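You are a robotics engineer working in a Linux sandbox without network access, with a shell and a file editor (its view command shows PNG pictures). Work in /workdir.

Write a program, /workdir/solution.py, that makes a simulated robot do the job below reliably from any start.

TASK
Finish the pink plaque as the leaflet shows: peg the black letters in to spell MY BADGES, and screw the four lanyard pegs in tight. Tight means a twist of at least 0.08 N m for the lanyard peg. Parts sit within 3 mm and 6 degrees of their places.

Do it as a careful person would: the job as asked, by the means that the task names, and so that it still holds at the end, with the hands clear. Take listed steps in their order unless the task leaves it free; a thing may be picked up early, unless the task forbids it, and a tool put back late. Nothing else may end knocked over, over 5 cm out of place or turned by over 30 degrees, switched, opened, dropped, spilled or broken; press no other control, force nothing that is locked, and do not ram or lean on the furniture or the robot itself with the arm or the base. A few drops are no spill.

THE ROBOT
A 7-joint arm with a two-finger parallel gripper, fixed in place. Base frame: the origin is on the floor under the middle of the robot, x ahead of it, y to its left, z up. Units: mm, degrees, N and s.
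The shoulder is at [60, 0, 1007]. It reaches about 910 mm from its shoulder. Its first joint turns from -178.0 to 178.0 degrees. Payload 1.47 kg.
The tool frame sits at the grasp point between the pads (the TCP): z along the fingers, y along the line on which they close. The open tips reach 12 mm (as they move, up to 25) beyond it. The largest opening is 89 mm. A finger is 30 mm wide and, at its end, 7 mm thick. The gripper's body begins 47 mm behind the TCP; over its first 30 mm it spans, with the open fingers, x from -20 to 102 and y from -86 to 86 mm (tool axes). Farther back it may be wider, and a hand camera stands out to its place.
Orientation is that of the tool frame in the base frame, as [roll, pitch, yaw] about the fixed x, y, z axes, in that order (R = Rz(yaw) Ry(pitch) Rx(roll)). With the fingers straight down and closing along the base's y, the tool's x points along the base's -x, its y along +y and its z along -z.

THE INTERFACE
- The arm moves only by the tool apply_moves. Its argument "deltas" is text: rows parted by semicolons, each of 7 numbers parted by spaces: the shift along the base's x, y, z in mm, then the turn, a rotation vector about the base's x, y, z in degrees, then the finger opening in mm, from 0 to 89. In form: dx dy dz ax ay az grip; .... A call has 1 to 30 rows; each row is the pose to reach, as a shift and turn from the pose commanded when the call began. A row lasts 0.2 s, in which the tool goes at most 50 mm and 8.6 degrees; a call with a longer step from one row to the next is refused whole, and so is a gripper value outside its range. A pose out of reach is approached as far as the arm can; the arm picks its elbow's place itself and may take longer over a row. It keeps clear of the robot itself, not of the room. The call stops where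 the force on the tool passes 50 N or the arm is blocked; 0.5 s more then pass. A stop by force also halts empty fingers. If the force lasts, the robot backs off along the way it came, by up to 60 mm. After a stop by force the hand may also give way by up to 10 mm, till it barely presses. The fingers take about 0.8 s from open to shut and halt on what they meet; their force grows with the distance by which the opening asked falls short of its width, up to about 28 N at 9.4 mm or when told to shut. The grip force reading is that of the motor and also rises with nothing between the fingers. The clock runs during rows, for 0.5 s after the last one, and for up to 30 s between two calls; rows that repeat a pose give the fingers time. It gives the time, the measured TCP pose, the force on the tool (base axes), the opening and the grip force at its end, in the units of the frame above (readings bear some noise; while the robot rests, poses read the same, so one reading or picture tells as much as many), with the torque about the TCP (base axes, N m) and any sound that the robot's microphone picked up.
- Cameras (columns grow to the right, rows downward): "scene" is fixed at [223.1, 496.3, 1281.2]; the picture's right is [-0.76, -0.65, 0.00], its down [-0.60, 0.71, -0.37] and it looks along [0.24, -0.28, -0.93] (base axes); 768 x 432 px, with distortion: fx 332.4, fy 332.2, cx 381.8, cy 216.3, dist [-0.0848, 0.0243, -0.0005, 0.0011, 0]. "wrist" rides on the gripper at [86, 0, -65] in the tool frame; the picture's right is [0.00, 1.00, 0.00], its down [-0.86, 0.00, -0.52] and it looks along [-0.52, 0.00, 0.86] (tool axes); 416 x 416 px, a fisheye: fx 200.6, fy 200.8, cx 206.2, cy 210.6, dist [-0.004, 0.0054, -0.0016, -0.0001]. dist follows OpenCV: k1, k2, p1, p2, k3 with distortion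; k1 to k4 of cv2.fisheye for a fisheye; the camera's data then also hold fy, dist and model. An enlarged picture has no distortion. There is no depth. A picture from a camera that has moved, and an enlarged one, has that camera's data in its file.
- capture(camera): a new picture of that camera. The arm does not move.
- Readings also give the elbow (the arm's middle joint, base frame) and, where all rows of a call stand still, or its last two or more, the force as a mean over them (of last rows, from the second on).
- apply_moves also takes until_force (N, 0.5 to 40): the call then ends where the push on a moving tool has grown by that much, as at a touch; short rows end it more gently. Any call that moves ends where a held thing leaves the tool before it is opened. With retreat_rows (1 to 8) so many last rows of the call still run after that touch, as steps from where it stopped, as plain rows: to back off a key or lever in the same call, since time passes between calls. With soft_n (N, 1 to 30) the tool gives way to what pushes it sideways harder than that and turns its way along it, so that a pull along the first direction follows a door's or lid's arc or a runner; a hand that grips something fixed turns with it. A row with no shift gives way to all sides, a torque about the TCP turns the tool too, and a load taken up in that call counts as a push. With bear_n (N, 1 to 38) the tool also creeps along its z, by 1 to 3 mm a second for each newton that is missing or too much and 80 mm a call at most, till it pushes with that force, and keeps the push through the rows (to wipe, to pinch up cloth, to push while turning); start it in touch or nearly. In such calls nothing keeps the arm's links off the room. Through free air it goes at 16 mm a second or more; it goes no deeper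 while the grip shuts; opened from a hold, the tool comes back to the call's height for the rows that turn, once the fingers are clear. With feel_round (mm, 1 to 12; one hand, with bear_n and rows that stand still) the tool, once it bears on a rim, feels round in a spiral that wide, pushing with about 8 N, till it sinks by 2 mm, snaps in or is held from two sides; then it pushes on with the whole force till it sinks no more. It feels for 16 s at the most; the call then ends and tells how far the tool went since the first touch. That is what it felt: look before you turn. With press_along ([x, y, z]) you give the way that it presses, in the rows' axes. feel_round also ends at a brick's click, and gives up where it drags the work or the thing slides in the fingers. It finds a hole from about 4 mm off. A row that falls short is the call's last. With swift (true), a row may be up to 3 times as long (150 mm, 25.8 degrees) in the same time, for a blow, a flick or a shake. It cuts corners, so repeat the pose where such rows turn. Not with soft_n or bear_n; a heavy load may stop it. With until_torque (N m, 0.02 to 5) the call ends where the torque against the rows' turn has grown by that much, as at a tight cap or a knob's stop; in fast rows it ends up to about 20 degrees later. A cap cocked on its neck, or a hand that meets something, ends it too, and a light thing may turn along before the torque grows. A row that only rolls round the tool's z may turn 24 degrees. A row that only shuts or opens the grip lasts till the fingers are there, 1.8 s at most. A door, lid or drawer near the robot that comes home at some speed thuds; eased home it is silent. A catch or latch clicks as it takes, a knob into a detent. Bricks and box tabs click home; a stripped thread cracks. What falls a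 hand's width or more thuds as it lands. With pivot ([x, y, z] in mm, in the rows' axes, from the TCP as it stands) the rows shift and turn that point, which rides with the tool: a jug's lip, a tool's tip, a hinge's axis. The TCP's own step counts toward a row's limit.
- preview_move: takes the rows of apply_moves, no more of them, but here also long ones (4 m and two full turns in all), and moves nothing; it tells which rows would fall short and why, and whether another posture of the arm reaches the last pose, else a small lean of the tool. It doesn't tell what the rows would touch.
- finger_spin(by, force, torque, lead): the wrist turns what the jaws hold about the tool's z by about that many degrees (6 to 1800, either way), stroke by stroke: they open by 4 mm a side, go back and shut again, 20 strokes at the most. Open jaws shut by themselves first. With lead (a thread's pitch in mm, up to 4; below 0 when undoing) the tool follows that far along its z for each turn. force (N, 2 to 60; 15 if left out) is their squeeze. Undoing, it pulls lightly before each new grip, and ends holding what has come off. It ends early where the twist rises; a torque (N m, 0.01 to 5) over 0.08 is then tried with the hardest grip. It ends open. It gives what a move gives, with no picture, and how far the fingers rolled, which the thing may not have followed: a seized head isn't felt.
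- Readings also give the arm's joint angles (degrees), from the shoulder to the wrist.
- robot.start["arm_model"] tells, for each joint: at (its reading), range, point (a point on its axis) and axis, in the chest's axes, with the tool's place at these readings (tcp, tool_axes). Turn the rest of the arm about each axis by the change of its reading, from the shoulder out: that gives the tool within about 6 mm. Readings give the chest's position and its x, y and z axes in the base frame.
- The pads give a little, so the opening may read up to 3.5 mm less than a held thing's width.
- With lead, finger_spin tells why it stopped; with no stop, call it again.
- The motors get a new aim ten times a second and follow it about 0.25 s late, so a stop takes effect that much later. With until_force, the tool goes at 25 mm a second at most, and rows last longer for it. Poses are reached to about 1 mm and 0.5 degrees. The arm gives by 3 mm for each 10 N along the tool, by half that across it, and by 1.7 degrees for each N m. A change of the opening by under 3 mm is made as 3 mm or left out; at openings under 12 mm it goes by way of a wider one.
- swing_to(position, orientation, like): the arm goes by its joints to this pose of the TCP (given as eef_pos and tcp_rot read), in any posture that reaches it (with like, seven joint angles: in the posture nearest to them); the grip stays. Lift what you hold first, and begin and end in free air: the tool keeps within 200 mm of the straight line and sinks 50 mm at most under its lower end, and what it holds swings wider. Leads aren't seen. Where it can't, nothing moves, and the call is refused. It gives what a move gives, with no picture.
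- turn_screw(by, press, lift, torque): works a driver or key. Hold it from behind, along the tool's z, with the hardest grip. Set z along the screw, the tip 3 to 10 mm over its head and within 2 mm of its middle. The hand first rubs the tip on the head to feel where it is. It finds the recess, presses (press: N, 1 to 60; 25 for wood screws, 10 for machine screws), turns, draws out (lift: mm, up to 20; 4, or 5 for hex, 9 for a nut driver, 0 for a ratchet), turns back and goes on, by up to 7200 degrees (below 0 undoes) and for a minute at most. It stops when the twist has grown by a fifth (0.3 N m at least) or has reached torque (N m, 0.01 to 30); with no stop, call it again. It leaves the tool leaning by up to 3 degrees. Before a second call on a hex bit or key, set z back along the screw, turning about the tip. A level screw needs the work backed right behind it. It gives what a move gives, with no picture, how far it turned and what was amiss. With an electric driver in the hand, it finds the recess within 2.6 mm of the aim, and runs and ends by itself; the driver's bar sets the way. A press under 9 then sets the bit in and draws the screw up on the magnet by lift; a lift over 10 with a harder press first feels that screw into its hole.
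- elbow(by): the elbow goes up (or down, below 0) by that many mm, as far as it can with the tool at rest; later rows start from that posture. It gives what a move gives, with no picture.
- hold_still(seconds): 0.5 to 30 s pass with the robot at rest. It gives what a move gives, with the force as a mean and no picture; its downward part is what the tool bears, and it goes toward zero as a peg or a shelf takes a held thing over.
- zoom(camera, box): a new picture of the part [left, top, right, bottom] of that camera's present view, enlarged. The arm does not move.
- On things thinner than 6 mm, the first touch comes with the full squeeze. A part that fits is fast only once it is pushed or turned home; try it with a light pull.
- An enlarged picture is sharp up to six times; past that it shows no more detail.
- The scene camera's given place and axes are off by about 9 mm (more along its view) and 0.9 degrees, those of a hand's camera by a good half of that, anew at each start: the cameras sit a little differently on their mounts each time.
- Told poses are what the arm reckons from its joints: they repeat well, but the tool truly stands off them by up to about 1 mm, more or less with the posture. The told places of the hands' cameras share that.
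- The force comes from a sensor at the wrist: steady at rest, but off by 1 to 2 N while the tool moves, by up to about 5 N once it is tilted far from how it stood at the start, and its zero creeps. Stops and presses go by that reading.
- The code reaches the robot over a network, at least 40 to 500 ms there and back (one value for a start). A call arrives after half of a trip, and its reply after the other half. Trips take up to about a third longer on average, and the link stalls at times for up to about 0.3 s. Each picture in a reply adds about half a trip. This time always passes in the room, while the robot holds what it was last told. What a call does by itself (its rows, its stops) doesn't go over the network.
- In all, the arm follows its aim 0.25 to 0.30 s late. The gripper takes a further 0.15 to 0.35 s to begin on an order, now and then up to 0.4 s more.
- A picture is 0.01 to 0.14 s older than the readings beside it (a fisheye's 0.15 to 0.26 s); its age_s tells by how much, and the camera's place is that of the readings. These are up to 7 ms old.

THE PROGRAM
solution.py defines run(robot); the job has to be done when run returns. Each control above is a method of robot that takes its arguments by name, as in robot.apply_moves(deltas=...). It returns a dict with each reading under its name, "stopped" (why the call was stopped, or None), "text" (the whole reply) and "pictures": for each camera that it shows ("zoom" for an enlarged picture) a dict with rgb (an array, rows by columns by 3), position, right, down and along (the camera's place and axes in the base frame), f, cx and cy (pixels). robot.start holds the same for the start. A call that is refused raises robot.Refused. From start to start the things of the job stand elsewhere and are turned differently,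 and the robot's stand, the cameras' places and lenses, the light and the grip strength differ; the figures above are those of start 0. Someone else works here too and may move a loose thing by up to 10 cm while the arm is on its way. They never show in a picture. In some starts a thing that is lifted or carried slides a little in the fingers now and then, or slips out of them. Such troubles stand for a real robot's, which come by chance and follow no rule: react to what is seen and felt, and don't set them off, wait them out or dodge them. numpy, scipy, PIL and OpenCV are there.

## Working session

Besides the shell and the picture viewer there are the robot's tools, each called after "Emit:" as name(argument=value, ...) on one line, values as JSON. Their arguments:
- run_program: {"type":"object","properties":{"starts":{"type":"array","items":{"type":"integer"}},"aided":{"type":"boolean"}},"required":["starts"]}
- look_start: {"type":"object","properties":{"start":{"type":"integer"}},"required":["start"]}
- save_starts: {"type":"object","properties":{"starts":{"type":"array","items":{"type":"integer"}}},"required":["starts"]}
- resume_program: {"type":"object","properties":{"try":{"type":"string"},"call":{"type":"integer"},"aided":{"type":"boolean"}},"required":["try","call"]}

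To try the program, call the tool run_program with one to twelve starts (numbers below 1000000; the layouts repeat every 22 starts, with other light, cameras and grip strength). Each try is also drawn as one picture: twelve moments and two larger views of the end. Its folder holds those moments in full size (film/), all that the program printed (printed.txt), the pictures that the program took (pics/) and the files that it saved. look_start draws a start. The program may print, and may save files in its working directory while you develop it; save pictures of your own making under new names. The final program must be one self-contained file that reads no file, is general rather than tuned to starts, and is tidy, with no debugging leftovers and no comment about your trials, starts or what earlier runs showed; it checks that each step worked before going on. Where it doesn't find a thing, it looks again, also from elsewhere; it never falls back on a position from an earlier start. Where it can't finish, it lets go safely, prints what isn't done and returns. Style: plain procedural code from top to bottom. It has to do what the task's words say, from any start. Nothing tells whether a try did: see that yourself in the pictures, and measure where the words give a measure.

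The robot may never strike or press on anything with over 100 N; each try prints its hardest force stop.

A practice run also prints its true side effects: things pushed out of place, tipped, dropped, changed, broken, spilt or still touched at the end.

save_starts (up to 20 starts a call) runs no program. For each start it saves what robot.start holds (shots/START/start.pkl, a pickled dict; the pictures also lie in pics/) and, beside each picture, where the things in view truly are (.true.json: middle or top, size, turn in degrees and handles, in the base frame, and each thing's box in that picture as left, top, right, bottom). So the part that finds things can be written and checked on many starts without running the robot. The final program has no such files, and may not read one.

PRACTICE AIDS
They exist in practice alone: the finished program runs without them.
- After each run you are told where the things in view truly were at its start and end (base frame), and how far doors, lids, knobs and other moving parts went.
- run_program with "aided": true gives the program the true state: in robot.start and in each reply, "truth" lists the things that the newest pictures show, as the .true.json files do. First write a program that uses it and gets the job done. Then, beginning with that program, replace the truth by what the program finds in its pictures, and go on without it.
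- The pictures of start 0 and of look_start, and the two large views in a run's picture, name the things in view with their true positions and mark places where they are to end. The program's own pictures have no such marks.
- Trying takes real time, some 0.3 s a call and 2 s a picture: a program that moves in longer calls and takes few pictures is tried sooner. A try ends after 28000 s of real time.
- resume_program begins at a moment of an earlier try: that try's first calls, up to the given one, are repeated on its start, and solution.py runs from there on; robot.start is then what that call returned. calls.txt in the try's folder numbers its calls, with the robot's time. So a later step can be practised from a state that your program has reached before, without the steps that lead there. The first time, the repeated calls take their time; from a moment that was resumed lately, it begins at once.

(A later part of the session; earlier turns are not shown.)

```bash
cd /workdir && cat src/d_arm.py src/f_find.py
```

```text
# ---------------------------------------------------------------- moving the arm


def posture(p, z):
    """The arm with its elbow straight up, for the TCP at p and the fingers along z.

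    Returns the first six joint angles, the tool's x with the last joint at 0, and the strain:
    0 for an easy pose and over 1 for one that is out of reach or awkward."""
    flange = p - HAND_LENGTH * z - SHOULDER
    x = forearm = unit(unit(flange * LEVEL) - 0.6 * UP)
    for _ in range(10):
        x, before = unit(forearm - dot(forearm, z)[..., None] * z), x
        wrist = flange - WRIST_OFFSET * x
        out, span, line = unit(wrist * LEVEL), np.clip(norm(wrist), 100, 648.8), angle_between(UP, wrist)
        upper = line - np.degrees(np.arccos((UPPER_ARM ** 2 + span ** 2 - FOREARM ** 2) / (2 * UPPER_ARM * span)))
        lower = line + np.degrees(np.arccos((FOREARM ** 2 + span ** 2 - UPPER_ARM ** 2) / (2 * FOREARM * span)))
        slope = np.radians(lower + 12.75)[..., None]
        forearm = out * np.sin(slope) + UP * np.cos(slope)
    roll = angle_about(forearm, np.cross(UP, out), np.cross(forearm, z))
    bend = angle_between(forearm, z)
    q = np.stack([heading(out), upper - 10.16, 0 * upper, lower - upper + 22.91, roll, bend], -1)
    strain = np.maximum.reduce([(span - 612) / 28, (300 - span) / 60, (200 - norm(wrist * LEVEL)) / 70, (38 - bend) / 16,
                                (bend - 95) / 25, (abs(roll) - 85) / 30, (abs(heading(out)) - 92) / 14,
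                                (BENCH_HEIGHT + 160 - SHOULDER[2] - wrist[..., 2]) / 30, 50 * norm(x - before), 0 * span])
    return q, x, strain


def hand_axes(p, z, spin):
    """The tool's orientation with the last joint at spin."""
    x = posture(p, z)[1]
    x = x * np.cos(np.radians(spin))[..., None] + np.cross(z, x) * np.sin(np.radians(spin))[..., None]
    return np.stack([x, np.cross(z, x), z], -1)


def joints_for(tool):
    """The seven joint angles and the strain for a tool pose."""
    R, p = tool
    q, x, strain = posture(p, R[..., 2])
    spin = angle_about(R[..., 2], x, R[..., 0])
    return np.concatenate([q, spin[..., None]], -1), np.maximum(strain, (abs(spin) - 145) / 18)


def outward(p):
    return unit((p - SHOULDER) * LEVEL)


def note(S, reply):
    S.reply, S.width, S.force = reply, float(reply["width"]), np.array(reply["ft_force"], float)
    S.p = np.array(reply["eef_pos"], float)
    S.R = Rotation.from_euler("xyz", reply["tcp_rot"], degrees=True).as_matrix()
    if S.load is not None and S.width < S.load_width - 6:
        S.load = None
        raise Setback("it slipped out of the fingers")
    return reply


def send(S, rows, **options):
    """Runs rows of (shift, turn) with the present grip."""
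    text = ";".join(" ".join(f"{v:.3f}" for v in (*shift, *spin, S.grip)) for shift, spin in rows)
    return note(S, S.robot.apply_moves(deltas=text, **options))


def rest(S, rows=2):
    return send(S, rows * [(STILL, STILL)])


def set_grip(S, opening):
    S.grip = float(np.clip(opening, 0, 89))
    return rest(S, 4)


def glide(S, p, R=None, step=25.0, settle=2, **options):
    """A short straight move; tells whether it ran to its end."""
    shift, spin = p - S.p, STILL if R is None else turn_of(R @ S.R.T)
    n = int(np.clip(np.ceil(max(norm(shift) / step, norm(spin) / 6)), 1, 30 - settle))
    rows = [(shift * min(k / n, 1), spin * min(k / n, 1)) for k in range(1, n + settle + 1)]
    return not send(S, rows, **options)["stopped"]


def swing(S, p, z, spin):
    """A move by the joints, to p or to as near it as the arm gets."""
    places = p - np.arange(0, 200, 8)[:, None] * outward(p)
    q, _, strain = posture(places, z + 0 * places)
    k = np.argmax(strain < 1.15) if strain.min() < 1.15 else 0
    angles = Rotation.from_matrix(hand_axes(places[k], z, spin)).as_euler("xyz", degrees=True)
    try:
        note(S, S.robot.swing_to(position=places[k].tolist(), orientation=angles.tolist(), like=[*q[k].tolist(), spin]))
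    except S.robot.Refused:
        raise Setback("the arm found no way")
    if norm(S.p - places[k]) > 15:
        raise Setback("the arm was stopped on its way")


def present_spin(S):
    """The last joint's angle once the elbow is straight up."""
    reading = S.reply["joint angles"][6]
    return np.clip(reading + wrap(joints_for((S.R, S.p))[0][6] - reading), -165, 165)


def travel(S, tool, room):
    """Goes to a tool pose along a line that is raised just enough to clear the things."""
    R, p = tool
    tilts, spins = turn_onto(-UP, np.array([S.R[:, 2], R[:, 2]])), (present_spin(S), joints_for(tool)[0][6])
    legs = int(np.ceil(max(norm((p - S.p) * LEVEL) / 140, norm(tilts[1] - tilts[0]) / 18, 1)))
    s = np.linspace(0, 1, 12 * legs + 1)
    places, spin = S.p + s[:, None] * (p - S.p), spins[0] + s * (spins[1] - spins[0])
    z = turn(tilts[0] + s[:, None] * (tilts[1] - tilts[0])) @ -UP
    safe = places[:, 2] - travel_room(S, room, (hand_axes(places, z, spin), places))
    places[:, 2] = np.maximum(places[:, 2], safe.max())
    if places[0, 2] > S.p[2] + 4:
        glide(S, places[0], settle=0)
    for k in range(12, len(s), 12):
        swing(S, places[k], z[k], float(spin[k]))
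    if not glide(S, p, R, **({"until_force": 8} if S.p[2] > p[2] + 8 else {})):
        raise Setback("the hand met something on its way down")


def aim(S, room, target, eye, spins=range(-150, 151, 15), leans=(0, 12, 24, 36), pitches=(0, 11, 22)):
    """Brings the camera to eye, or as near as the arm gets, with the target well in view."""
    bearing = heading(outward(eye))
    eye = SHOULDER + about_z(np.clip(bearing, -96, 96) - bearing) @ (eye - SHOULDER)
    back, lean, spin, pitch = combinations(range(0, 301, 20), leans, spins, pitches)
    eyes = eye - back[:, None] * outward(eye)
    z = outward(eye) * np.sin(np.radians(lean))[:, None] - UP * np.cos(np.radians(lean))[:, None]
    p = eyes
    for _ in range(3):
        R = hand_axes(p, z, spin) @ turn(np.outer(pitch, [0, 1, 0]))
        p = eyes - R @ CAMERA_AT
    d = ((target - eyes)[:, None] @ R)[:, 0]
    along, across = np.degrees(np.arctan2(-d[:, 0], d[:, 2])), np.degrees(np.arcsin(unit(d)[:, 1]))
    cost = (back / 10 + lean / 8 + abs(spin - present_spin(S)) / 80
            + abs(along - 24) / 6 + np.maximum(abs(across) - 8, 0) / 4)
    strain = joints_for((R, p))[1]
    good = np.argsort(np.where(strain < 0.9, cost + strain, np.inf))[:min(300, (strain < 0.9).sum())]
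    good = good[travel_room(S, room, (R[good], p[good])) > 0]
    if not len(good):
        raise Setback("there is no place to look from")
    travel(S, (R[good[0]], p[good[0]]), room)


# ---------------------------------------------------------------- finding the plaque


def pink_slab(view, z):
    """The rough pose of the pink patch that is most like the plaque in size, or None."""
    labels, count = ndimage.label(ndimage.binary_opening(pink_mask(view)))
    best, least = None, 450
    for k in 1 + np.flatnonzero(np.bincount(labels.ravel())[1:] > 300):
        X = onto_plane(view, np.argwhere(labels == k)[:, ::-1], z)
        middle, sides, angle = cv2.minAreaRect(np.float32(X[:, :2]))
        misfit = abs(max(sides) - PLAQUE_SIZE[0]) + 3 * abs(min(sides) - PLAQUE_SIZE[1])
        if misfit < least and 300 < norm(middle - SHOULDER[:2]) < 900:
            best, least = (about_z(angle + 90 * (sides[1] > sides[0])), np.append(middle, z)), misfit
    return best


def set_bench(S):
    """The bench's frame: x along the plaque and y away from the robot."""
    R, t = S.plaque
    S.bench = R @ about_z(0 if R[:, 1] @ outward(t) > 0 else 180), t - PLAQUE_SIZE[2] * UP
    S.table = S.bench[1][2]


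def on_bench(S, along, across, height=0.0):
    return to_world(S.bench, np.array([along, across, height], float))


def find_plaque(S):
    """Finds the plaque from high up, then its marks from nearer."""
    z = BENCH_HEIGHT + PLAQUE_SIZE[2]
    rows, columns = S.robot.start["pictures"]["scene"]["rgb"].shape[:2]
    hint = pink_slab(make_view(S.robot.zoom(camera="scene", box=[0, 0, columns, rows])["pictures"]["zoom"]), z)
    ahead = heading(outward(S.p if hint is None else hint[1]))
    for side in (0, -30, 30, -55, 55):
        out = about_z(ahead + side)[:, 0]
        target = SHOULDER * LEVEL + 570 * out + z * UP
        S.plaque = S.bench = None
        aim(S, chart(S), target, target - 160 * out + 330 * UP)
        S.plaque = pink_slab(look(S, target, 330), z)
        if S.plaque is None:
            continue
        set_bench(S)
        for along in (0, -90, 90):
            target = on_bench(S, along, 0, PLAQUE_SIZE[2])
            aim(S, chart(S), target, on_bench(S, along, -50, 250))
            pose, pairs = match_pattern(MARKS, find_marks(look(S, target, 130), target, 150), 3.5)
            if len(pairs) >= 7:
                S.plaque = pose
                return set_bench(S)
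    raise Setback("the plaque was not found")


def measure_camera(S):
    """Looks at the plaque's marks with the hand turned several ways, to learn how the camera sits."""
    nearest = np.clip(to_local(S.bench, SHOULDER)[0], -80, 80)
    room, views = chart(S), []
    for along, across, height, spin, pitch in ((0, -50, 220, -145, 0), (0, -30, 190, -80, 24), (-40, -20, 250, -70, -15),
                                               (40, 0, 200, 0, -10), (-20, -30, 240, 80, 24), (0, -50, 210, 145, 0)):
        target = on_bench(S, nearest + along, 0, PLAQUE_SIZE[2])
        aim(S, room, target, on_bench(S, nearest + along, across, height), [spin], [0], [pitch])
        views.append((look(S, target, 120), target))
    for tolerance in (3.5, 1.5):
        sightings = []
        for view, target in views:
            X = find_marks(mount_camera(S, view), target * LEVEL + S.plaque[1] * UP, 135)
            pairs = match_pattern(MARKS, X, tolerance, S.plaque)[1]
            if len(pairs) >= 4:
                sightings.append((view, pairs[:, 1], project(view, X[pairs[:, 0]])))
        agreed = len(sightings) >= 3 and calibrate(S, sightings)
    if len(sightings) < 5 or not agreed:
        S.mount = np.zeros(6)
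        raise Setback("the views of the plaque do not agree")
    set_bench(S)
```

```bash
cd /workdir && cat src/g_survey.py
```

```text
# ---------------------------------------------------------------- finding the parts

CELL, YAWS = 1.5, np.arange(0, 360, 10)


def middle_of(part):
    return to_world(part.pose, part.shape.middle)


def all_but(parts, *left_out):
    return [part for part in parts if not any(part is other for other in left_out)]


def dowel_places(part):
    return to_world(part.pose, np.array([(x, y, 0.0) for x, y in DOWELS.get(part.shape.name, [(0, 0)])]))


def usual_poses(shape):
    """The ways in which a part is laid out: its orientation and the usual heights of its middle."""
    if shape.name == PEG:
        return [(R, (12, 29)) for R in tipped(shape, LYING, 0, YAWS)[0]] + [(np.eye(3), (40, 48))]
    line = unit(np.append(np.subtract(*DOWELS[shape.name]), 0))
    return [(R, (14, 22, 30)) for tilt in (-26, -13, 0, 13, 26) for R in about_z(YAWS) @ turn(tilt * line)]


def tumbled_poses(shape):
    """The other ways in which it may end after a fall: leaning, on edge or upside down."""
    ways = [(180, 0)] + [(tilt, side) for tilt in (50, 90, 120, 150) for side in shape.sides]
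    ways = [tipped(shape, tilt, side, YAWS[:1] if (shape.name, tilt) == (PEG, 180) else YAWS) for tilt, side in ways]
    return [(R, (height, height + 18)) for Rs, height in ways for R in Rs]


USUAL = {name: usual_poses(shape) for name, shape in SHAPES.items()}
TUMBLED = {name: tumbled_poses(shape) for name, shape in SHAPES.items()}


def silhouette(shape, pose, view, grid):
    return rays_meet(shape, to_local(pose, view.pose[1]), to_local(pose, grid.reshape(-1, 3))).reshape(grid.shape[:2])


def over_bench(view, X):
    """Whether the view shows bench at the points: what the wood spans, or any other light top with the gaps in it."""
    if not hasattr(view, "bench"):
        r, _, b = np.moveaxis(view.rgb, -1, 0)
        wood = ndimage.binary_opening((view.warm > 0.5) & (b < 0.75 * r) | pink_mask(view), iterations=2)
        light = ndimage.binary_opening(view.grey > 0.6 * view.bright, iterations=4)
        view.bench = cv2.morphologyEx(np.uint8(light), cv2.MORPH_CLOSE, disc(25))
        if wood.sum() > 50:
            cv2.fillConvexPoly(view.bench, cv2.convexHull(np.int32(np.argwhere(wood)[:, ::-1])), 1)
    return in_sight(view, X) & (sample(view.bench, project(view, X)) > 0)


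def blackness(view, grid):
    """1 where something black lies on the bench, 0 where not, and 0.5 where the view cannot tell."""
    black = np.float32(np.clip((0.36 - view.warm) / 0.1, 0, 1) * (view.grey < 0.6 * view.bright))
    return np.float32(np.where(over_bench(view, grid), sample(black, project(view, grid)), 0.5))


def on_leaflet(S, view, X):
    """Whether the view shows the leaflet in the direction of the points."""
    path = X + np.linspace(0, 0.8, 12)[:, None, None] * (view.pose[1] - X)
    return (leaflet_top(S, path) > path[..., 2] + 25).any(0)


def over_plaque(S, X, margin):
    return (abs(to_local(S.plaque, X)[..., :2]) < PLAQUE_SIZE[:2] / 2 + margin).all(-1)


def unexplained(S, view, grid):
    """Where the view shows something black and thick that is none of the known parts."""
    known = np.zeros(grid.shape[:2], np.uint8)
    for part in S.parts:
        near = norm(grid - onto_plane(view, project(view, middle_of(part)[None]), grid[0, 0, 2])) < 48
        known[near] |= silhouette(part.shape, part.pose, view, grid[near][None])[0]
    black = (blackness(view, grid) > 0.6) & (cv2.dilate(known, disc(2)) == 0)
    black[black] = ~on_leaflet(S, view, grid[black])
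    return cv2.morphologyEx(np.uint8(black), cv2.MORPH_OPEN, disc(2))


def in_line(shape, R, view, X, z):
    """The pose with its middle at height z on the line from the camera through X."""
    eye = view.pose[1]
    return R, eye + (X - eye) * (z - eye[2]) / (X[2] - eye[2]) - R @ shape.middle


def guesses(S, view, spot, resting):
    """The shapes and poses whose silhouettes best match what is black near the spot."""
    grid, patch, found = plan_grid(spot, 36, CELL), blackness(view, plan_grid(spot, 60, CELL)), []
    for name, poses in resting.items():
        for R, heights in poses:
            shape, z = SHAPES[name], S.table + np.array(heights)
            inside = np.uint8(silhouette(shape, in_line(shape, R, view, spot, z[0]), view, grid))
            ring = cv2.dilate(inside, disc(2)) - inside
            match = cv2.matchTemplate(patch, np.float32(inside / inside.sum() - ring / ring.sum()), cv2.TM_CCORR)
            _, score, _, place = cv2.minMaxLoc(match)
            found.append((score, shape, in_line(shape, R, view, spot + np.append(np.array(place) * CELL - 24, 0), z[0]), z))
    return [guess for guess in sorted(found, key=lambda guess: -guess[0])[:6] if guess[0] > 0.45]


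def best_views(views, X, least=0.5):
    """The three views that show the place round X most fully, sharply and from above."""
    ring, shown = about_z(np.arange(0, 360, 20))[:, :, 0] * 28 + X, []
    for view in views:
        share, line = in_sight(view, ring).mean(), view.pose[1] - X
        if share > least:
            shown.append((share ** 3 * view.f * line[2] ** 2 / norm(line) ** 3, view))
    return [view for _, view in sorted(shown, key=lambda s: -s[0])[:3]]


def dowel_evidence(shape, pose, views):
    """From -1 to 1: whether the views show the pale dowels against the letter's back where the pose has them."""
    votes = []
    for view in views:
        X = to_world(pose, np.array([(x, y, -2.5) for x, y in DOWELS[shape.name]]))
        X = X[in_sight(view, X) & (unit(view.pose[1] - X) @ pose[0][:, 2] < -0.3)]
        votes += [np.clip((sample(view.warm, project(view, x[None])).item() - 0.27) / 0.08, -1, 1) for x in X]
    return np.mean(votes) if votes else 0


def likelier_twin(shape, pose, share, views, others=()):
    """Of a fitted letter and the same turned half round, the pose and share of the one that the views bear out."""
    if shape.name == PEG:
        return pose, share
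    R = turn(TWINS[shape.name])
    twin = fit_shape(shape, compose(pose, (R, shape.middle - R @ shape.middle)), views, (3, 2, 1, 0.7, 0.7), others=others)
    value, rival = (fit[1] + 0.2 * dowel_evidence(shape, fit[0], views) for fit in ((pose, share), twin))
    return twin if rival > value + 0.04 else (pose, share)


def identify(S, view, spot, views):
    """The part that lies at a black spot in the view, or None; tumbled parts are allowed for after the first survey."""
    best, sure = None, {part.shape.name for part in S.parts if part.seat is not None or part.score > 1.6} - {PEG}
    for resting in (USUAL, TUMBLED) if S.surveys else (USUAL,):
        for match, shape, pose, levels in guesses(S, view, spot, {name: resting[name] for name in resting if name not in sure}):
            rough = fit_shape(shape, pose, [view], (3, 2, 1.5), 2)[0]
            for z in levels:
                pose = in_line(shape, rough[0], view, to_world(rough, shape.middle), z)
                pose, share = fit_shape(shape, pose, best_views(views, to_world(pose, shape.middle)), (4, 3, 2, 1.2, 0.8), 2)
                lowest = to_world(pose, shape.cloud)[:, 2].min() - S.table
                if share > 0.45 and -9 < lowest < 36 and (best is None or share + match > best.score):
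                    best = SimpleNamespace(shape=shape, pose=pose, score=share + match, seat=None)
    if best is not None:
        best.pose = refit(S, best, best.pose, best_views(views, middle_of(best)))[0]
    return best


def find_parts(S, views):
    """Adds the parts that the views show to the known ones."""
    for view in views:
        grid = plan_grid(view.target * LEVEL + (S.table + 16) * UP, 210, CELL)
        untried = cv2.blur(np.float32(in_sight(view, grid)), (37, 37)) > 0.8
        for _ in range(12):
            density = cv2.GaussianBlur(np.float32(unexplained(S, view, grid)), (0, 0), 8) * untried
            if density.max() < 0.15:
                break
            spot = grid[np.unravel_index(density.argmax(), density.shape)]
            untried &= norm(grid - spot) > 24
            part = identify(S, (best_views(views, spot) + [view])[0], spot, views)
            if part is None:
                continue
            rivals = [other for other in S.parts if norm(middle_of(other) - middle_of(part)) < 18
                      or other.shape is part.shape and part.shape.name != PEG]
            if all(other.seat is None and other.score < part.score for other in rivals):
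                S.parts = all_but(S.parts, *rivals) + [part]


def find_racks(S, views):
    """Finds the drying strip and block by their holes and by the parts that stand in them."""
    top, holes = S.table + STRIP_SIZE[2], []
    for part in S.parts:
        if part.pose[0][2, 2] > 0.995 and abs(part.pose[1][2] - top) < 2.5 and part.seat is None:
            holes += list(dowel_places(part))
    for view in views:
        grid, rgb, around, seen = plan_picture(view, view.target * LEVEL + top * UP, 180, 0.6)
        wood = seen & (around[..., 2] < 0.85 * around[..., 1]) & (around[..., 1] > 0.7 * around[..., 0])
        for X, size in round_spots((1 - rgb[..., 1] / (around[..., 1] + 1)) / 0.25, wood, grid, 0.6):
            if 5 < size < 9.5 and all(norm((X - other) * LEVEL) > 5 for other in holes):
                holes.append(X)
    holes = np.array(holes).reshape(-1, 3) * LEVEL + top * UP
    for name, size, pattern, least in (("strip", STRIP_SIZE, STRIP_HOLES, 6), ("block", BLOCK_SIZE, BLOCK_HOLES, 3)):
        pose, pairs = match_pattern(pattern, holes, 2.0)
        if len(pairs) >= least:
            S.racks[name] = pose, rectangle(size)
            holes = holes[(abs(to_local(pose, holes)[:, :2]) > size[:2] / 2).any(1)]


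def find_clutter(S, views):
    """Notes pink things other than the plaque as obstacles."""
    S.clutter = []
    for view in views:
        grid = plan_grid(view.target * LEVEL + (S.table + 18) * UP, 180, CELL)
        pink = (sample(np.float32(pink_mask(view)), project(view, grid)) > 0.5) & in_sight(view, grid)
        pink &= ~over_plaque(S, grid, 22)
        pink[pink] = ~on_leaflet(S, view, grid[pink])
        pink = cv2.morphologyEx(cv2.morphologyEx(np.uint8(pink), cv2.MORPH_OPEN, disc(2)), cv2.MORPH_CLOSE, disc(7))
        S.clutter.append(grid[pink > 0] + 2 * UP)


def find_leaflet(S, views):
    """Finds the leaflet as the place behind the plaque where no view shows the bench's wood."""
    grid, tint = to_world(S.bench, plan_grid(STILL, 800, 4)[120:340]), 0
    for view in views:
        r, g, b = np.moveaxis(sample(view.rgb, project(view, grid)), -1, 0)
        tint = np.maximum(tint, in_sight(view, grid) * (g - b) / (r + 20))
    wood = np.float32(ndimage.binary_opening(tint > 0.55 * np.median(tint[15:60, 130:270])))
    S.leaflet, best = None, 0.55
    for yaw in range(-26, 27, 2):
        x, y, _ = np.moveaxis(plan_grid(STILL, 300, 4)[20:-45] @ about_z(yaw), -1, 0)
        beyond = np.maximum(abs(x) - LEAFLET_SIZE[0] / 2, -y - LEAFLET_SIZE[1] / 2)
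        inside, around = (beyond < 0) & (y < -40), (beyond >= 0) & (beyond < 24) & (y < -40)
        match = cv2.matchTemplate(wood[70:], np.float32(around / around.sum() - 4 * inside / inside.sum()), cv2.TM_CCORR)
        _, score, _, (column, row) = cv2.minMaxLoc(match)
        if score > best:
            S.leaflet, best = (S.bench[0] @ about_z(yaw), grid[70 + row + 55, column + 75]), score


# ---------------------------------------------------------------- keeping track of things


def refit(S, part, pose, views):
    """Fits a known part anew from pose."""
    others = all_but(S.parts, part)
    if part is S.load:
        return fit_shape(part.shape, pose, views, others=others, stiff=0.15)
    return likelier_twin(part.shape, *fit_shape(part.shape, pose, views, others=others), views, others)


def is_known(S, part):
    return any(part is other for other in S.parts)


def refresh(S, parts, views):
    """Fits the parts to the views that show them, and forgets those that are no longer there."""
    for part in parts:
        shown = best_views(views, middle_of(part))
        if shown:
            pose, share = refit(S, part, part.pose, shown)
            if share > 0.45:
                part.pose = pose
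            else:
                S.parts = all_but(S.parts, part)


def seat_error(S, part, seat):
    """How far the part is off the seat: sideways, upward and in degrees."""
    R, t = compose(invert(S.plaque), part.pose)
    return norm((t - seat)[:2]), t[2], angle_between(R[:, 2], UP) if part.shape.name == PEG else norm(turn_of(R))


def assign_seats(S):
    """Notes which parts are in their holes."""
    for part in S.parts:
        peg, part.seat = part.shape.name == PEG, None
        for k, (name, seat) in enumerate(JOBS):
            if name == part.shape.name and np.all(np.array(seat_error(S, part, seat)) < ((4, 9, 9) if peg else (2.5, 6, 9))):
                part.seat = k


def move_plaque(S, pose):
    for part in S.parts:
        if part.seat is not None:
            part.pose = compose(compose(pose, invert(S.plaque)), part.pose)
    S.plaque = pose


def track_plaque(S, view, doubt):
    """Follows the plaque, which may be off by doubt, by its free marks; counts those that match and those that do not."""
    found = find_marks(view, view.target * LEVEL + S.plaque[1] * UP, 150)
    found = found[(abs(to_local(S.plaque, found)[:, :2]) < (225, 58)).all(1)]
    off, marks = cKDTree(to_world(S.plaque, MARKS)[:, :2]).query(found[:, :2])
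    near = off < 2 + 2 * doubt
    if near.sum() <= (~near).sum():
        return near.sum(), (~near).sum()
    pixels, marks = project(view, found[near]), MARKS[marks[near]]
    middle = to_world(S.plaque, marks).mean(0)

    def moved(x):
        return compose((about_z(x[3]), middle + x[:3] - about_z(x[3]) @ middle), S.plaque)

    def residuals(x):
        errors = (project(view, to_world(moved(x), marks)) - pixels).ravel() / 0.25
        return np.concatenate([errors, x / (doubt, doubt, 0.5, doubt / 4)])

    move_plaque(S, moved(gauss_newton(residuals, np.zeros(4), pixels.size)[0]))
    return near.sum(), (~near).sum()


def place_plaque(S, views):
    """Finds the plaque anew by its marks and by the parts that stand in it."""
    points = [X for part in S.parts for X in dowel_places(part)
              if part.pose[0][2, 2] > 0.99 and -1.5 < part.pose[1][2] - S.plaque[1][2] < (8 if part.shape.name == PEG else 3)]
    for view in views:
        points += [X for X in find_marks(view, view.target * LEVEL + S.plaque[1] * UP, 150) if all(norm(X - Y) > 6 for Y in points)]
    pose, matched = match_pattern(MARKS, np.reshape(points, (-1, 3)) * LEVEL + S.plaque[1] * UP, 2.5)
    if len(matched) >= 8:
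        S.plaque = pose
    assign_seats(S)


def look_from_above(S, stations):
    """Views of places on the bench, given in its frame."""
    room, views = chart(S), []
    set_grip(S, 89)
    for along, across in stations:
        try:
            aim(S, room, on_bench(S, along, across), on_bench(S, along, min(across - 40, 20), 240))
            views.append(look(S, on_bench(S, along, across), 165))
        except Setback as trouble:
            print(f"One place was not looked at: {trouble}.")
    return views


def survey(S, views):
    """Brings what is known of the parts and the plaque up to date."""
    refresh(S, S.parts, views)
    find_parts(S, views)
    place_plaque(S, views)
    S.surveys += 1


def survey_bench(S):
    """Looks over the whole bench, from other places each time."""
    shift = (0, 80, -40, 40, -80)[S.surveys % 5]
    views = look_from_above(S, [(along - shift, -175) for along in range(-480, 481, 160)]
                            + [(along + shift, 25) for along in range(480, -481, -160)])
    if len(views) < 10:
        raise Setback("too little of the bench was seen")
    find_leaflet(S, views)
    survey(S, views)
    find_racks(S, views)
    find_clutter(S, views)


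def survey_round(S, X):
    ring = about_z(np.arange(0, 360, 90) + 35 * S.surveys)[:, :2, 0] * 75
    survey(S, look_from_above(S, to_local(S.bench, X)[:2] + ring))


def survey_plaque(S):
    places = to_world(S.plaque, np.outer((210, 70, -70, -210), (1, 0, 0)))
    survey(S, look_from_above(S, to_local(S.bench, places)[:, :2]))


def look_at_seat(S, seat):
    """Makes sure of the plaque's place at a seat, since the work shifts it a little."""
    target = to_world(S.plaque, seat)
    set_grip(S, 89)
    aim(S, chart(S), target, target + S.bench[0] @ (0, -30, 180))
    matched, stray = track_plaque(S, look(S, target, 100), 3)
    if matched <= stray:
        survey_plaque(S)
```

```bash
cd /workdir && cat src/e_see.py; cat exp/faults.py; cat t7.py; cat t8.py; cat tv.sh
```

```text
# ---------------------------------------------------------------- pictures


def mount_camera(S, view):
    """Sets a wrist view's true pose from the tool's pose and the measured mounting."""
    R, p = view.tool
    view.pose = R @ CAMERA_AXES @ turn(S.mount[3:]), p + R @ (CAMERA_AT + S.mount[:3])
    return view


def make_view(picture):
    rgb = np.asarray(picture["rgb"], np.float32)
    axes = np.array([picture["right"], picture["down"], picture["along"]], float).T
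    # Wood and pink paint score high in `warm`; the black parts score low even where they shine.
    warm = cv2.GaussianBlur(rgb[..., 0] - 0.7 * rgb[..., 1:].min(2), (0, 0), 0.7)
    grey = rgb @ np.float32([0.3, 0.59, 0.11])
    bright = np.percentile(grey, 85)
    return SimpleNamespace(rgb=rgb, grey=grey, bright=bright, warm=warm / max(np.percentile(warm, 85), bright / 2, 30),
                           f=float(picture["f"]), centre=np.array([picture["cx"], picture["cy"]], float),
                           pose=(Rotation.from_matrix(axes).as_matrix(), np.array(picture["position"], float)),
                           tool=None, opening=None)


def look(S, target, radius):
    """An enlarged wrist picture of a disc round the target."""
    lens = S.robot.start["pictures"]["wrist"]
    rim = about_z(np.arange(0, 360, 15))[:, :, 0] * radius + target
    d = to_local(mount_camera(S, SimpleNamespace(tool=(S.R, S.p))).pose, np.vstack([rim - 15 * UP, rim + 15 * UP]))
    slopes = np.clip(d[:, :2] / np.maximum(d[:, 2:], 1), -1.5, 1.5)
    half = max(np.ptp(slopes, axis=0).max() / 2, 0.17)
    corners = (slopes.min(0) + slopes.max(0)) / 2 + half * np.array([(-1, -1), (-1, 1), (1, -1), (1, 1)])
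    x, y = np.sort(lens["f"] * np.arctan(norm(corners))[:, None] * unit(corners) + (lens["cx"], lens["cy"]), axis=0).T
    box = np.clip([x[1], y[1], x[2], y[2]], 0, lens["rgb"].shape[1::-1] * 2)
    if min(box[2:] - box[:2]) < 15:
        raise Setback("a place is out of the camera's sight")
    reply = S.robot.zoom(camera="wrist", box=box.tolist())
    view = make_view(reply["pictures"]["zoom"])
    view.tool, view.opening, view.target = (view.pose[0] @ CAMERA_AXES.T, S.p), S.width, target
    return mount_camera(S, view)


def project(view, X):
    Y = to_local(view.pose, X)
    return Y[..., :2] / np.maximum(Y[..., 2:], 1e-3) * view.f + view.centre


def onto_plane(view, pixels, z):
    R, eye = view.pose
    d = np.column_stack([(pixels - view.centre) / view.f, np.ones(len(pixels))]) @ R.T
    return eye + d * ((z - eye[2]) / np.minimum(d[:, 2], -1e-3))[:, None]


def sample(image, pixels):
    pixels = np.clip(pixels, -9, 9999).astype(np.float32)
    return cv2.remap(image, pixels[..., 0], pixels[..., 1], cv2.INTER_LINEAR, borderMode=cv2.BORDER_REPLICATE)


def in_sight(view, X):
    """Whether points lie inside the picture and not in line with the fingers."""
    pixels = project(view, X)
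    seen = np.all((pixels > 2) & (pixels < np.array(view.grey.shape[::-1]) - 3), axis=-1)
    if view.tool is None:
        return seen
    if not hasattr(view, "fingers"):
        view.fingers = np.zeros(view.grey.shape, np.uint8)
        corners = [np.column_stack(combinations(*box.T + [-1.2, 1.2])) for box in [*FINGER, BODY[0]]]
        for box in [*on_fingers(np.vstack(corners[:3]), np.float64(view.opening)).reshape(6, 8, 3), corners[3]]:
            corners = project(view, to_world(view.tool, box))
            cv2.fillConvexPoly(view.fingers, cv2.convexHull(np.int32(np.clip(corners, -1e5, 1e5))), 1)
    cell = np.clip(pixels, 0, np.array(view.grey.shape[::-1]) - 1).astype(int)
    return seen & (view.fingers[cell[..., 1], cell[..., 0]] == 0)


def plan_grid(centre, half, cell):
    """A level square grid of points round a centre."""
    g = np.arange(-half, half + cell / 2, cell)
    x, y = np.meshgrid(g, g)
    return np.stack([x, y, 0 * x], -1) + centre


# ---------------------------------------------------------------- fitting shapes to pictures


def edge_offsets(view, X, out, reach):
    """How far outward of each point the picture turns from black to background, and if it does."""
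    pixel = norm(X.mean(0) - view.pose[1]) / view.f
    step = max(reach / 14, pixel / 2)
    k = max(2, int(round(1.6 * pixel / step)))
    n = int(np.ceil(reach / step)) + k
    s = np.arange(-n, n + 1) * step
    pixels = project(view, X[:, None] + s[:, None] * out[:, None])
    warm, grey = sample(view.warm, pixels), sample(view.grey, pixels)
    inner, outer = warm[:, :-2 * k], warm[:, 2 * k:]
    rise = np.log((grey[:, 2 * k:] + 12) / (grey[:, :-2 * k] + 12))
    onto_bench = (outer > 0.17) & (outer > 1.4 * inner + 0.05) & (rise > 0.3)
    edge = (inner < 0.42) & (onto_bench | (grey[:, 2 * k:] > 0.55 * view.bright) & (rise > 0.75))
    strength = np.where(edge, np.minimum(rise, 1.2) * (1 - 0.6 * abs(s[k:-k]) / s[-k - 1]), 0)
    around = strength.argmax(1)[:, None] + np.arange(-k, 3 * k)
    around = np.clip(around, 0, len(s) - 2)
    slope = np.take_along_axis(np.diff(grey ** 1.6, axis=1), around, 1)
    slope = np.maximum(slope - 0.35 * slope.max(1, keepdims=True), 0) + 1e-9
    return (slope * (s[around] + step / 2)).sum(1) / slope.sum(1), edge.any(1)


def fit_shape(shape, pose, views, reaches=(5, 4, 3, 2, 1.5, 1, 0.7, 0.7), every=1, others=(), stiff=0.0):
    """Draws the shape's outline onto the edges in the views, but not where it runs into other parts.

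    With stiff, it turns only as far as the edges clearly ask. Returns the pose and the share of the
    outline that then lies on an edge."""
    share, start, spring = 0.0, pose[0], np.diag([0, 0, 0, stiff, stiff, stiff])
    for reach in reaches:
        rows, offsets, close, total = [], [], 0, 0
        for view in views:
            X, out = outline(shape, to_local(pose, view.pose[1]), every)
            seen = in_sight(view, to_world(pose, X)) & in_sight(view, to_world(pose, X + reach * out))
            for other in others:
                beside = to_local(other.pose, to_world(pose, X + 1.5 * out))
                seen &= ~rays_meet(other.shape, to_local(other.pose, view.pose[1]), beside)
            if seen.sum() < 8:
                continue
            X, out = X[seen], out[seen]
            offset, found = edge_offsets(view, to_world(pose, X), out @ pose[0].T, reach)
            rows.append(np.hstack([out, np.cross(X - shape.middle, out) / 25])[found])
            offsets.append(offset[found])
            close += (found & (abs(offset) < 0.15 + 0.5 * norm(pose[1] - view.pose[1]) / view.f)).sum()
            total += len(X)
        if sum(map(len, offsets)) < 15:
            return pose, 0.0
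        J, e, x = np.vstack(rows), np.concatenate(offsets), np.zeros(6)
        back = spring @ np.append(STILL, 25 * np.radians(turn_of(pose[0].T @ start)))
        for _ in range(4):
            w = 1 / (1 + ((e - J @ x) / (0.25 * reach)) ** 2)
            damping = (0.0005 * reach ** 2 * w.sum() + 0.01) * np.eye(6)
            x = np.linalg.solve((J.T * w) @ J + damping + spring, J.T @ (w * e) + back)
        spin = turn(np.degrees(x[3:] / 25))
        pose, share = compose(pose, (spin, x[:3] + shape.middle - spin @ shape.middle)), close / total
    return pose, share


# ---------------------------------------------------------------- the plaque


def pinkness(rgb):
    r, g, b = np.moveaxis(np.float32(rgb), -1, 0)
    return 1.5 * (r + b - 2 * g) / (r + g + b + 30) * ((r > 60) & (b > 0.5 * r) & (r > g))


def pink_mask(view):
    return pinkness(cv2.GaussianBlur(view.rgb, (0, 0), 1)) > 0.075


def round_spots(strength, where, grid, cell):
    """The middles and diameters of the round spots in a map."""
    labels, _ = ndimage.label(ndimage.binary_fill_holes(strength > 1))
    for k, box in enumerate(ndimage.find_objects(labels), 1):
        box = tuple(slice(max(s.start - 4, 0), s.stop + 4) for s in box)
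        blob = labels[box] == k
        if not 5 < blob.sum() * cell ** 2 < 160:
            continue
        near = ndimage.binary_dilation(blob, iterations=3)
        if not where[box][near].all():
            continue
        peak = min(np.percentile(strength[box][blob], 90), 3.0)
        weight = np.where(ndimage.binary_erosion(blob, iterations=3), 1, np.clip(3 * strength[box] / peak - 1, 0, 1))[near]
        X = grid[box][near]
        narrow, wide = 4 * np.sqrt(np.maximum(np.linalg.eigvalsh(np.cov(X[:, :2].T, aweights=weight)), 0))
        if wide < 1.6 * narrow:
            yield np.average(X, axis=0, weights=weight), (narrow + wide) / 2


def plan_picture(view, centre, radius, cell):
    """The view laid on a level grid: the grid, its colours, the colours round about, and what is in sight."""
    grid = plan_grid(centre, radius, cell)
    rgb = sample(cv2.GaussianBlur(view.rgb, (0, 0), 0.5), project(view, grid))
    return grid, rgb, np.float32(cv2.medianBlur(np.uint8(rgb), 2 * int(11 / cell) + 1)), in_sight(view, grid)


def find_marks(view, centre, radius):
    """The places, at the centre's height, of the holes and brass inserts in a pink face."""
    grid, rgb, paint, seen = plan_picture(view, centre, radius, 0.45)
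    dark = 1 - rgb[..., 0] / (paint[..., 0] + 1)
    pale = 1 - pinkness(rgb) / np.maximum(pinkness(paint), 0.04)
    pink = seen & (pinkness(paint) > 0.045)
    inserts = [X for X, size in round_spots(np.maximum(dark, pale) / 0.45, pink, grid, 0.45) if 7.5 < size < 13]
    holes = [X for X, size in round_spots(dark / 0.3, pink, grid, 0.45)
             if 3.5 < size < 7.5 and all(norm(X - insert) > 8 for insert in inserts)]
    return np.array(holes + inserts).reshape(-1, 3)


def level_fit(pattern, points):
    """The level pose that takes the pattern's points nearest to the given ones."""
    a, b = pattern[:, :2] - pattern[:, :2].mean(0), points[:, :2] - points[:, :2].mean(0)
    R = about_z(np.degrees(np.arctan2((a[:, 0] * b[:, 1] - a[:, 1] * b[:, 0]).sum(), (a * b).sum())))
    return R, np.append(points[:, :2].mean(0) - R[:2, :2] @ pattern[:, :2].mean(0), points[:, 2].mean())


def match_pattern(pattern, points, tolerance, near=None, within=(40, 10)):
    """The level pose that lays most of the pattern on the points, with the pairs (point, pattern).

    With near, only poses within so many mm and degrees of that one count."""
    best, pairs, score = None, np.zeros((0, 2), int), 0
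    tree = cKDTree(pattern[:, :2])
    spans = norm(pattern[:, None, :2] - pattern[:, :2])
    for i, j in zip(*np.triu_indices(len(points), 1)):
        span = norm(points[i, :2] - points[j, :2])
        for a, b in np.argwhere((abs(spans - span) < tolerance + 0.03 * span) & (20 < spans) & (spans < 240)):
            pose = level_fit(pattern[[a, b]], points[[i, j]])
            if near is not None and (norm((pose[1] - near[1])[:2]) > within[0]
                                     or angle_between(pose[0][:, 0], near[0][:, 0]) > within[1]):
                continue
            for gate in (2 * tolerance, tolerance):
                d, nearest = tree.query(to_local(pose, points)[:, :2])
                hit = np.flatnonzero(d < gate)
                if len(hit) >= 2:
                    pose = level_fit(pattern[nearest[hit]], points[hit])
            value = (1 - (d[hit] / tolerance) ** 2 / 2).sum()
            if value > score and len(hit) >= 2:
                best, pairs, score = pose, np.column_stack([hit, nearest[hit]]), value
        if len(pairs) >= max(6, 0.7 * len(points)):
            break
    return best, pairs


def calibrate(S, sightings):
    """Finds the camera's mounting and the plaque's pose from marks seen in several views."""
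    R0, t0 = S.plaque
    count = 2 * sum(len(marks) for _, marks, _ in sightings)

    def residuals(x):
        S.mount, S.plaque = x[:6], (about_z(x[9]) @ R0, t0 + x[6:9])
        wobble, errors = x[10:].reshape(-1, 6), []
        for (view, marks, pixels), w in zip(sightings, wobble):
            R, eye = mount_camera(S, view).pose
            view.pose = turn(w[3:]) @ R, eye + w[:3]
            errors.append((project(view, to_world(S.plaque, MARKS[marks])) - pixels).ravel() / 0.15)
        return np.concatenate(errors + [(wobble / np.repeat([0.2, 0.03], 3)).ravel(), x[:6] / np.repeat([8, 1], 3)])

    x, errors = gauss_newton(residuals, np.concatenate([S.mount, np.zeros(4 + 6 * len(sightings))]), count)
    return np.percentile(abs(errors), 80) < 3 and abs(x[10:].reshape(-1, 6)[:, :3]).max() < 1.2




# ---- dev fault injection: drops and a mistaken plaque place
FR=SimpleNamespace(rng=None,drops=0,shifts=0)
def _drop(r,x,S,p,z,spin):
    if FR.rng is None: FR.rng=np.random.default_rng(int(abs(S.plaque[1][0]*1000)) if S.plaque is not None else int(S.reply['clock']*1000))
    if S.load is not None and FR.rng.random()<0.13 and FR.drops<5:
        FR.drops+=1; pose=compose((S.R,S.p),S.in_hand)
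        tr('PRINT INJECT drop',S.load.shape.name,r1(to_world(pose,S.load.shape.middle),0),'tilt',r1(angle_between(pose[0][:,2],UP),0))
        set_grip(S,min(S.width+7,89)); set_grip(S,0)
wrapfn('swing',None,_drop)
def _shift(S,move,seat):
    if FR.shifts<1 and FR.rng.random()<0.04:
        FR.shifts+=1; d=about_z(FR.rng.uniform(0,360))[:,0]*FR.rng.uniform(30,70); R=about_z(FR.rng.uniform(-6,6))
        tr('PRINT INJECT plaque',r1(d)); old=S.plaque; move_plaque(S,(R@S.plaque[0],S.plaque[1]+d)); move.target=compose(compose(S.plaque,invert(old)),move.target)
wrapfn('insert',_shift,None)
"""first survey of logged runs, offline"""
from dbg import *
import sys
from multiprocessing import Pool
def one(run):
    LOG,_=load(run); S=state(run,1); k=int(run.split('start')[1])
    es=[e for e in LOG[:30] if e['tag'] in('look_from_above','survey')][:14]
    views=[vw(e) for e in es]; old=S.parts; S.parts=[]; t=time.time(); find_parts(S,views); t=time.time()-t
    out=[]
    for p in S.parts:
        d=min([norm(middle_of(p)-middle_of(q)) for q in old if q.shape is p.shape]+[999])
        if d>2 or p.score<1.4: out.append(f"{p.shape.name[0]} {np.round(middle_of(p))} d{d:.0f} s{p.score:.2f}")
    return f"{run} {''.join(sorted(p.shape.name[0] for p in S.parts))} {t:.0f}s {out}"
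if __name__=='__main__':
    with Pool(2) as P:
        for r in P.imap(one,sys.argv[1:]): print(r,flush=True)
"""offline: find a tumbled part in logged survey views. args run:state:lastview:name"""
from dbg import *
import sys,re
from multiprocessing import Pool
def one(a):
    run,last,name=a.split(':'); last=int(last); LOG,_=load(run); name=PEG if name=='l' else name
    n=0; cnt=0
    for l in open(f'runs/{run}/trace.txt'):
        if 'SURVEY' in l:
            n+=1; m=re.search(r'#(\d+).*SURVEY (\d+)',l)
            if int(m[1])>=last: last,cnt=int(m[1]),int(m[2]); break
    S=state(run,n); views=[vw(e) for e in LOG[last-cnt:last]]
    S.parts=[p for p in S.parts if p.shape.name!=name or p.seat is not None and name==PEG]; old=list(S.parts)
    t=time.time(); find_parts(S,views); t=time.time()-t; ims=[]; out=[]
    for p in all_but(S.parts,*old):
        P=middle_of(p); vs=best_views(views,P)
        out.append(f"{p.shape.name[0]} {np.round(P)} tilt {angle_between(p.pose[0][:,2],UP):.0f} low {to_world(p.pose,p.shape.cloud)[:,2].min()-S.table:.0f} s{p.score:.2f}"+(f" ev {dowel_evidence(p.shape,p.pose,vs):.1f}" if p.shape.name!=PEG else ''))
        for v in vs[:1]:
            u=project(v,P[None])[0]*3; r=3*v.f*50/norm(v.pose[1]-P); M=np.float32([[120/r,0,120-u[0]*120/r],[0,120/r,120-u[1]*120/r]])
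            im=cv2.warpAffine(overlay(v,[(p.shape,p.pose)],0.8,3),M,(240,240),flags=cv2.INTER_AREA); cv2.putText(im,f'{run[9:]} #{last} {p.shape.name[0]}',(3,15),0,0.5,(0,0,255),1); ims.append(im)
    return f"{a} ({last},{cnt}) {t:.0f}s {out}",ims
if __name__=='__main__':
    I=[]
    with Pool(2) as P:
        for r,ims in P.imap(one,sys.argv[1:]): print(r,flush=True); I+=ims
    sheet(I,cols=7)
#!/bin/bash
# condensed view of traces: only the unusual lines
for d in "$@"; do echo "== $d $(tail -2 runs/$d/trace.txt | head -1 | cut -d' ' -f1) $(tail -1 runs/$d/trace.txt | cut -d' ' -f4-)"; awk '/STOP|PRINT|SOUND|Trace|Error|File|picked False|DETOUR|PUSH/ {print; next} /BENCH/ {if ($5!="ABDEGMSYllll" || $0 !~ /strip., .block.. True/) print; next} /SURVEY/ {if (n++) print; next} /stopped:/ && !/twist/ {print} /touch \[/ && !/\[0.0, 0.0, 0.0\]/ {split($0,a,/[\[,]/); if (a[3]^2+a[4]^2<20 && a[3]^2+a[4]^2>1) print} / plaque \[/ {split($0,a,/[\[,]/); if (a[3]^2+a[4]^2>9) print}' runs/$d/trace.txt | grep -v "SURVEY 4 A\*B\*D\*E\*G\*M\*S\*Y\*l\*l\*l\*l\* \|SURVEY 4 A\*B\*D\*E\*G\*M\*S\*Y\*llll \|All letters" | sed "s/\['strip', 'block'\] True//" | cut -c1-165; done
```

```bash
cd /workdir && cat ed.py dbg.py core.py | head -80; cat exp/dev.py
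```

```text
def sub(path,a,b):
    path='/workdir/'+path; s=open(path).read(); assert s.count(a)==1,(path,a,s.count(a)); open(path,'w').write(s.replace(a,b))
def cut(path,start,end,new):
    """replace from the line starting with start up to (not including) end (None: end of file)"""
    path='/workdir/'+path; s=open(path).read(); assert s.count(start)==1,(start,s.count(start)); i=s.index(start); j=len(s) if end is None else s.index(end,i+1)
    open(path,'w').write(s[:i]+new+s[j:])
from core import *
import pickle,json,glob,time
def overlay(view,items,reach=0.7,scale=1,gamma=0.7):
    im=np.ascontiguousarray((255*(view.rgb/255)**gamma).astype(np.uint8)); im=cv2.resize(im,None,fx=scale,fy=scale,interpolation=cv2.INTER_CUBIC)
    for shape,pose in items:
        X,out=outline(shape,to_local(pose,view.pose[1]))
        if len(X)==0: continue
        W=to_world(pose,X); seen=in_sight(view,W)&in_sight(view,to_world(pose,X+reach*out))
        off,found=edge_offsets(view,W,out@pose[0].T,reach); tol=0.15+0.5*norm(pose[1]-view.pose[1])/view.f
        for u,s,f,o in zip(project(view,W),seen,found,off):
            col=(0,0,255) if not s else (255,0,0) if not f else (0,255,0) if abs(o)<tol else (255,255,0)
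            cv2.circle(im,tuple(int(round((a+.5)*scale-.5)) for a in np.clip(u,-99,9999)),1 if scale>1 else 0,col,-1)
    return im
def sheet(ims,path='v/m.png',cols=4):
    h=max(i.shape[0] for i in ims); w=max(i.shape[1] for i in ims); cols=min(cols,len(ims))
    M=np.zeros((h*((len(ims)+cols-1)//cols),w*cols,3),np.uint8)
    for k,i in enumerate(ims): M[k//cols*h:k//cols*h+i.shape[0],k%cols*w:k%cols*w+i.shape[1]]=i if i.ndim==3 else i[...,None]
    cv2.imwrite(path,M[...,::-1])
def vw(e,mount=None):
    v=make_view(dict(rgb=e['rgb'],right=[1,0,0],down=[0,1,0],along=[0,0,1],f=e['f'],cx=e['centre'][0],cy=e['centre'][1],position=[0,0,0])); v.tool=e['tool']; v.opening=e['opening']; v.target=e['target']
    return mount_camera(SimpleNamespace(mount=e['mount'] if mount is None else mount),v)
def load(run): return pickle.load(open(f'runs/{run}/log.pkl','rb'))
def true_start(k): return json.load(open(f'shots/{k%22}/pics/000_scene.true.json'))['things']
def dots(im,px,col,r=4):
    for u in px: cv2.circle(im,tuple(int(round(a)) for a in np.clip(u,-99,9999)),r,col,1)
    return im
def state(run,n):
    d=pickle.load(open(f'runs/{run}/state{n}.pkl','rb')); S=SimpleNamespace(**d); S.load=None; S.shunned={}
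    S.parts=[SimpleNamespace(shape=SHAPES[a],pose=b,seat=c,score=2) for a,b,c in d['parts']]; return S
import glob,os
_d=os.path.dirname(os.path.abspath(__file__))
exec(compile(''.join(open(f).read() for f in sorted(glob.glob(_d+'/src/[a-y]_*.py'))),'core_cat','exec'))


# ---- dev wrappers
import pickle, time, faulthandler, sys, traceback
faulthandler.dump_traceback_later(12000, exit=True, file=open('watchdog.txt','w'))
LOG=[]; T0=time.time(); TR=open('trace.txt','w',buffering=1); G=globals(); CUR={}
def tr(*a):
    S=CUR.get('S'); print(f"[{S.reply['clock']:.0f}s #{len(LOG)} c{CUR.get('n',0)}]" if S else '',*a,file=TR)
def r1(v,n=1): return np.round(np.array(v,float),n).tolist()
_print=print
def wrapfn(name,before=None,after=None):
    f=G[name]
    def g(*a,**k):
        x=before(*a,**k) if before else None
        r=f(*a,**k)
        if after: after(r,x,*a,**k)
        return r
    g.__name__=name; G[name]=g
def _look(v,x,S,target,radius): LOG.append(dict(rgb=v.rgb.astype(np.uint8),f=v.f,centre=v.centre,tool=v.tool,opening=v.opening,target=target,tag=sys._getframe(2).f_code.co_name,mount=S.mount.copy(),plaque=S.plaque,fits=[]))
wrapfn('look',None,_look)
def _note(S,reply): CUR['S']=S; CUR['n']=CUR.get('n',0)+1; S.reply=reply
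def _note2(r,x,S,reply):
    if reply.get('stopped') and ('force' not in reply['stopped'] and 'push' not in reply['stopped']): tr('  stopped:',reply['stopped'])
    for l in str(reply.get('text','')).splitlines():
        if any(w in l.lower() for w in ('sound','heard','thud','crack','click','left the','slip')): tr('  SOUND',l[:200])
wrapfn('note',_note,_note2)
def _refit(r,x,S,part,pose,views):
    if LOG: LOG[-1]['fits'].append((part.shape.name,r[0],r[1])); LOG[-1].setdefault('from',pose)
    if sys._getframe(3).f_code.co_name!='survey' or r[1]<0.6: tr('   fit',part.shape.name[0],round(r[1],2),'d',r1(to_world(r[0],part.shape.middle)-to_world(pose,part.shape.middle)),'ang',r1(norm(turn_of(r[0][0]@pose[0].T))))
wrapfn('refit',None,_refit)
def _mv(m,x,S,name,seat):
    if m is None: return tr('MOVE',name,'None PUSH')
    R=m.grasp[0]; T=compose(m.part.pose,m.grasp); tr('MOVE',name,'final' if m.final else 'DETOUR','at',r1(middle_of(m.part),0),'tilt',r1(angle_between(m.part.pose[0][:,2],UP),0),'cost',r1(m.cost),'w',r1(m.width),'theta',r1(heading(R[:,1]),0),'pitch',r1(np.degrees(np.arctan2(R[2,0],-R[2,2])),0),'roll',r1(np.degrees(np.arcsin(R[2,1])),0),'q',r1(joints_for(T)[0],0))
wrapfn('choose_move',None,_mv)
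wrapfn('pick_up',None,lambda r,x,S,m: tr('  picked',r,'w',S.width,'of',r1(m.width)))
wrapfn('touch_down',None,lambda r,x,S,seat,o: tr('  touch',r1(o),'->',r1(r,2),'F',r1(S.force)))
wrapfn('track_plaque',lambda S,v,d:S.plaque,lambda r,x,S,v,d: tr('   plaque',r1(to_world(S.plaque,to_local(x,v.target))-v.target,2),r1(turn_of(S.plaque[0]@x[0].T)[2],2),'none' if x is S.plaque else '',int(r[0]),int(r[1]),'doubt',d))
wrapfn('check_letter',None,lambda r,x,S,p,seat: tr('  OK',p.shape.name,r1(seat_error(S,p,seat))))
wrapfn('screw_in',None,lambda r,x,S,p,seat: tr('  OK peg'))
def _sv(r,x,S,st):
    tr('SURVEY',len(st),''.join(sorted(p.shape.name[0]+('*' if p.seat is not None else '') for p in S.parts)),list(S.racks),S.leaflet is not None,r1(S.plaque[1]))
    pickle.dump({k:v for k,v in vars(S).items() if k not in('robot','reply','parts','load','move')}|dict(parts=[(p.shape.name,p.pose,p.seat) for p in S.parts]),open(f'state{S.surveys}.pkl','wb'))
wrapfn('survey',None,_sv)
wrapfn('measure_camera',None,lambda r,x,S: tr('mount',r1(S.mount,2),r1(S.plaque[1])))
def print(*a,**k):
    if k.get('file') is None: tr('PRINT',*a)
    _print(*a,**k)
def _gl(r,x,S,p,*a,**k):
    if not r and sys._getframe(2).f_code.co_name not in ('touch_down','lay_down'): tr('  STOP in',sys._getframe(2).f_code.co_name,'short by',r1(S.p-p),'F',r1(S.force))
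wrapfn('glide',None,_gl)
_run=run
def run(robot):
    try: _run(robot)
    except BaseException: tr(traceback.format_exc()); raise
    finally: pickle.dump((LOG,{}),open('log.pkl','wb')); tr('real',round(time.time()-T0))
def _sb(r,x,S):
    tr('BENCH',''.join(sorted(p.shape.name[0]+('*' if p.seat is not None else '') for p in S.parts)),list(S.racks),S.leaflet is not None)
    pickle.dump({k:v for k,v in vars(S).items() if k not in('robot','reply','parts','load','move')}|dict(parts=[(p.shape.name,p.pose,p.seat) for p in S.parts]),open(f'state{S.surveys}.pkl','wb'))
wrapfn('survey_bench',None,_sb)
wrapfn('plan_push',None,lambda r,x,S,part,v: tr('PUSH',r1(middle_of(part)),r and (r1(r[0][1]),r1(r[1]),r1(joints_for(r[0])[0],0))))
```

```bash
cd /workdir && export OMP_NUM_THREADS=1 OPENBLAS_NUM_THREADS=1 && (timeout 560 python3 t7.py 017_start{11,14,7,2,9,12,15,16,17,18,19,20} 014_start{0,1,4,5,8,10,13} 013_start{3,6,21} 2>&1 | cut -c1-200)
```

```text
017_start11 ABDEGMSYllll 92s []
017_start14 ABDEGMSYllll 119s []
017_start7 ABDEGMSYllll 104s ['S [257. 274. 747.] d7 s1.69']
017_start2 ABDEGMSYllll 92s ['B [241. 577. 750.] d0 s1.39']
017_start9 ABDEGMSYllll 121s ['l [780.  82. 748.] d3 s1.64']
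017_start12 ABDEGMSYllll 74s []
017_start15 ABDEGMSYllll 113s []
017_start16 ABDEGMSYlllll 91s ['l [305. 637. 774.] d581 s1.04']
017_start17 ABDEGMSYllll 91s []
017_start18 ABDEGMSYllll 105s ['D [358. 115. 747.] d5 s1.81', 'l [575. -35. 751.] d82 s1.12']
```

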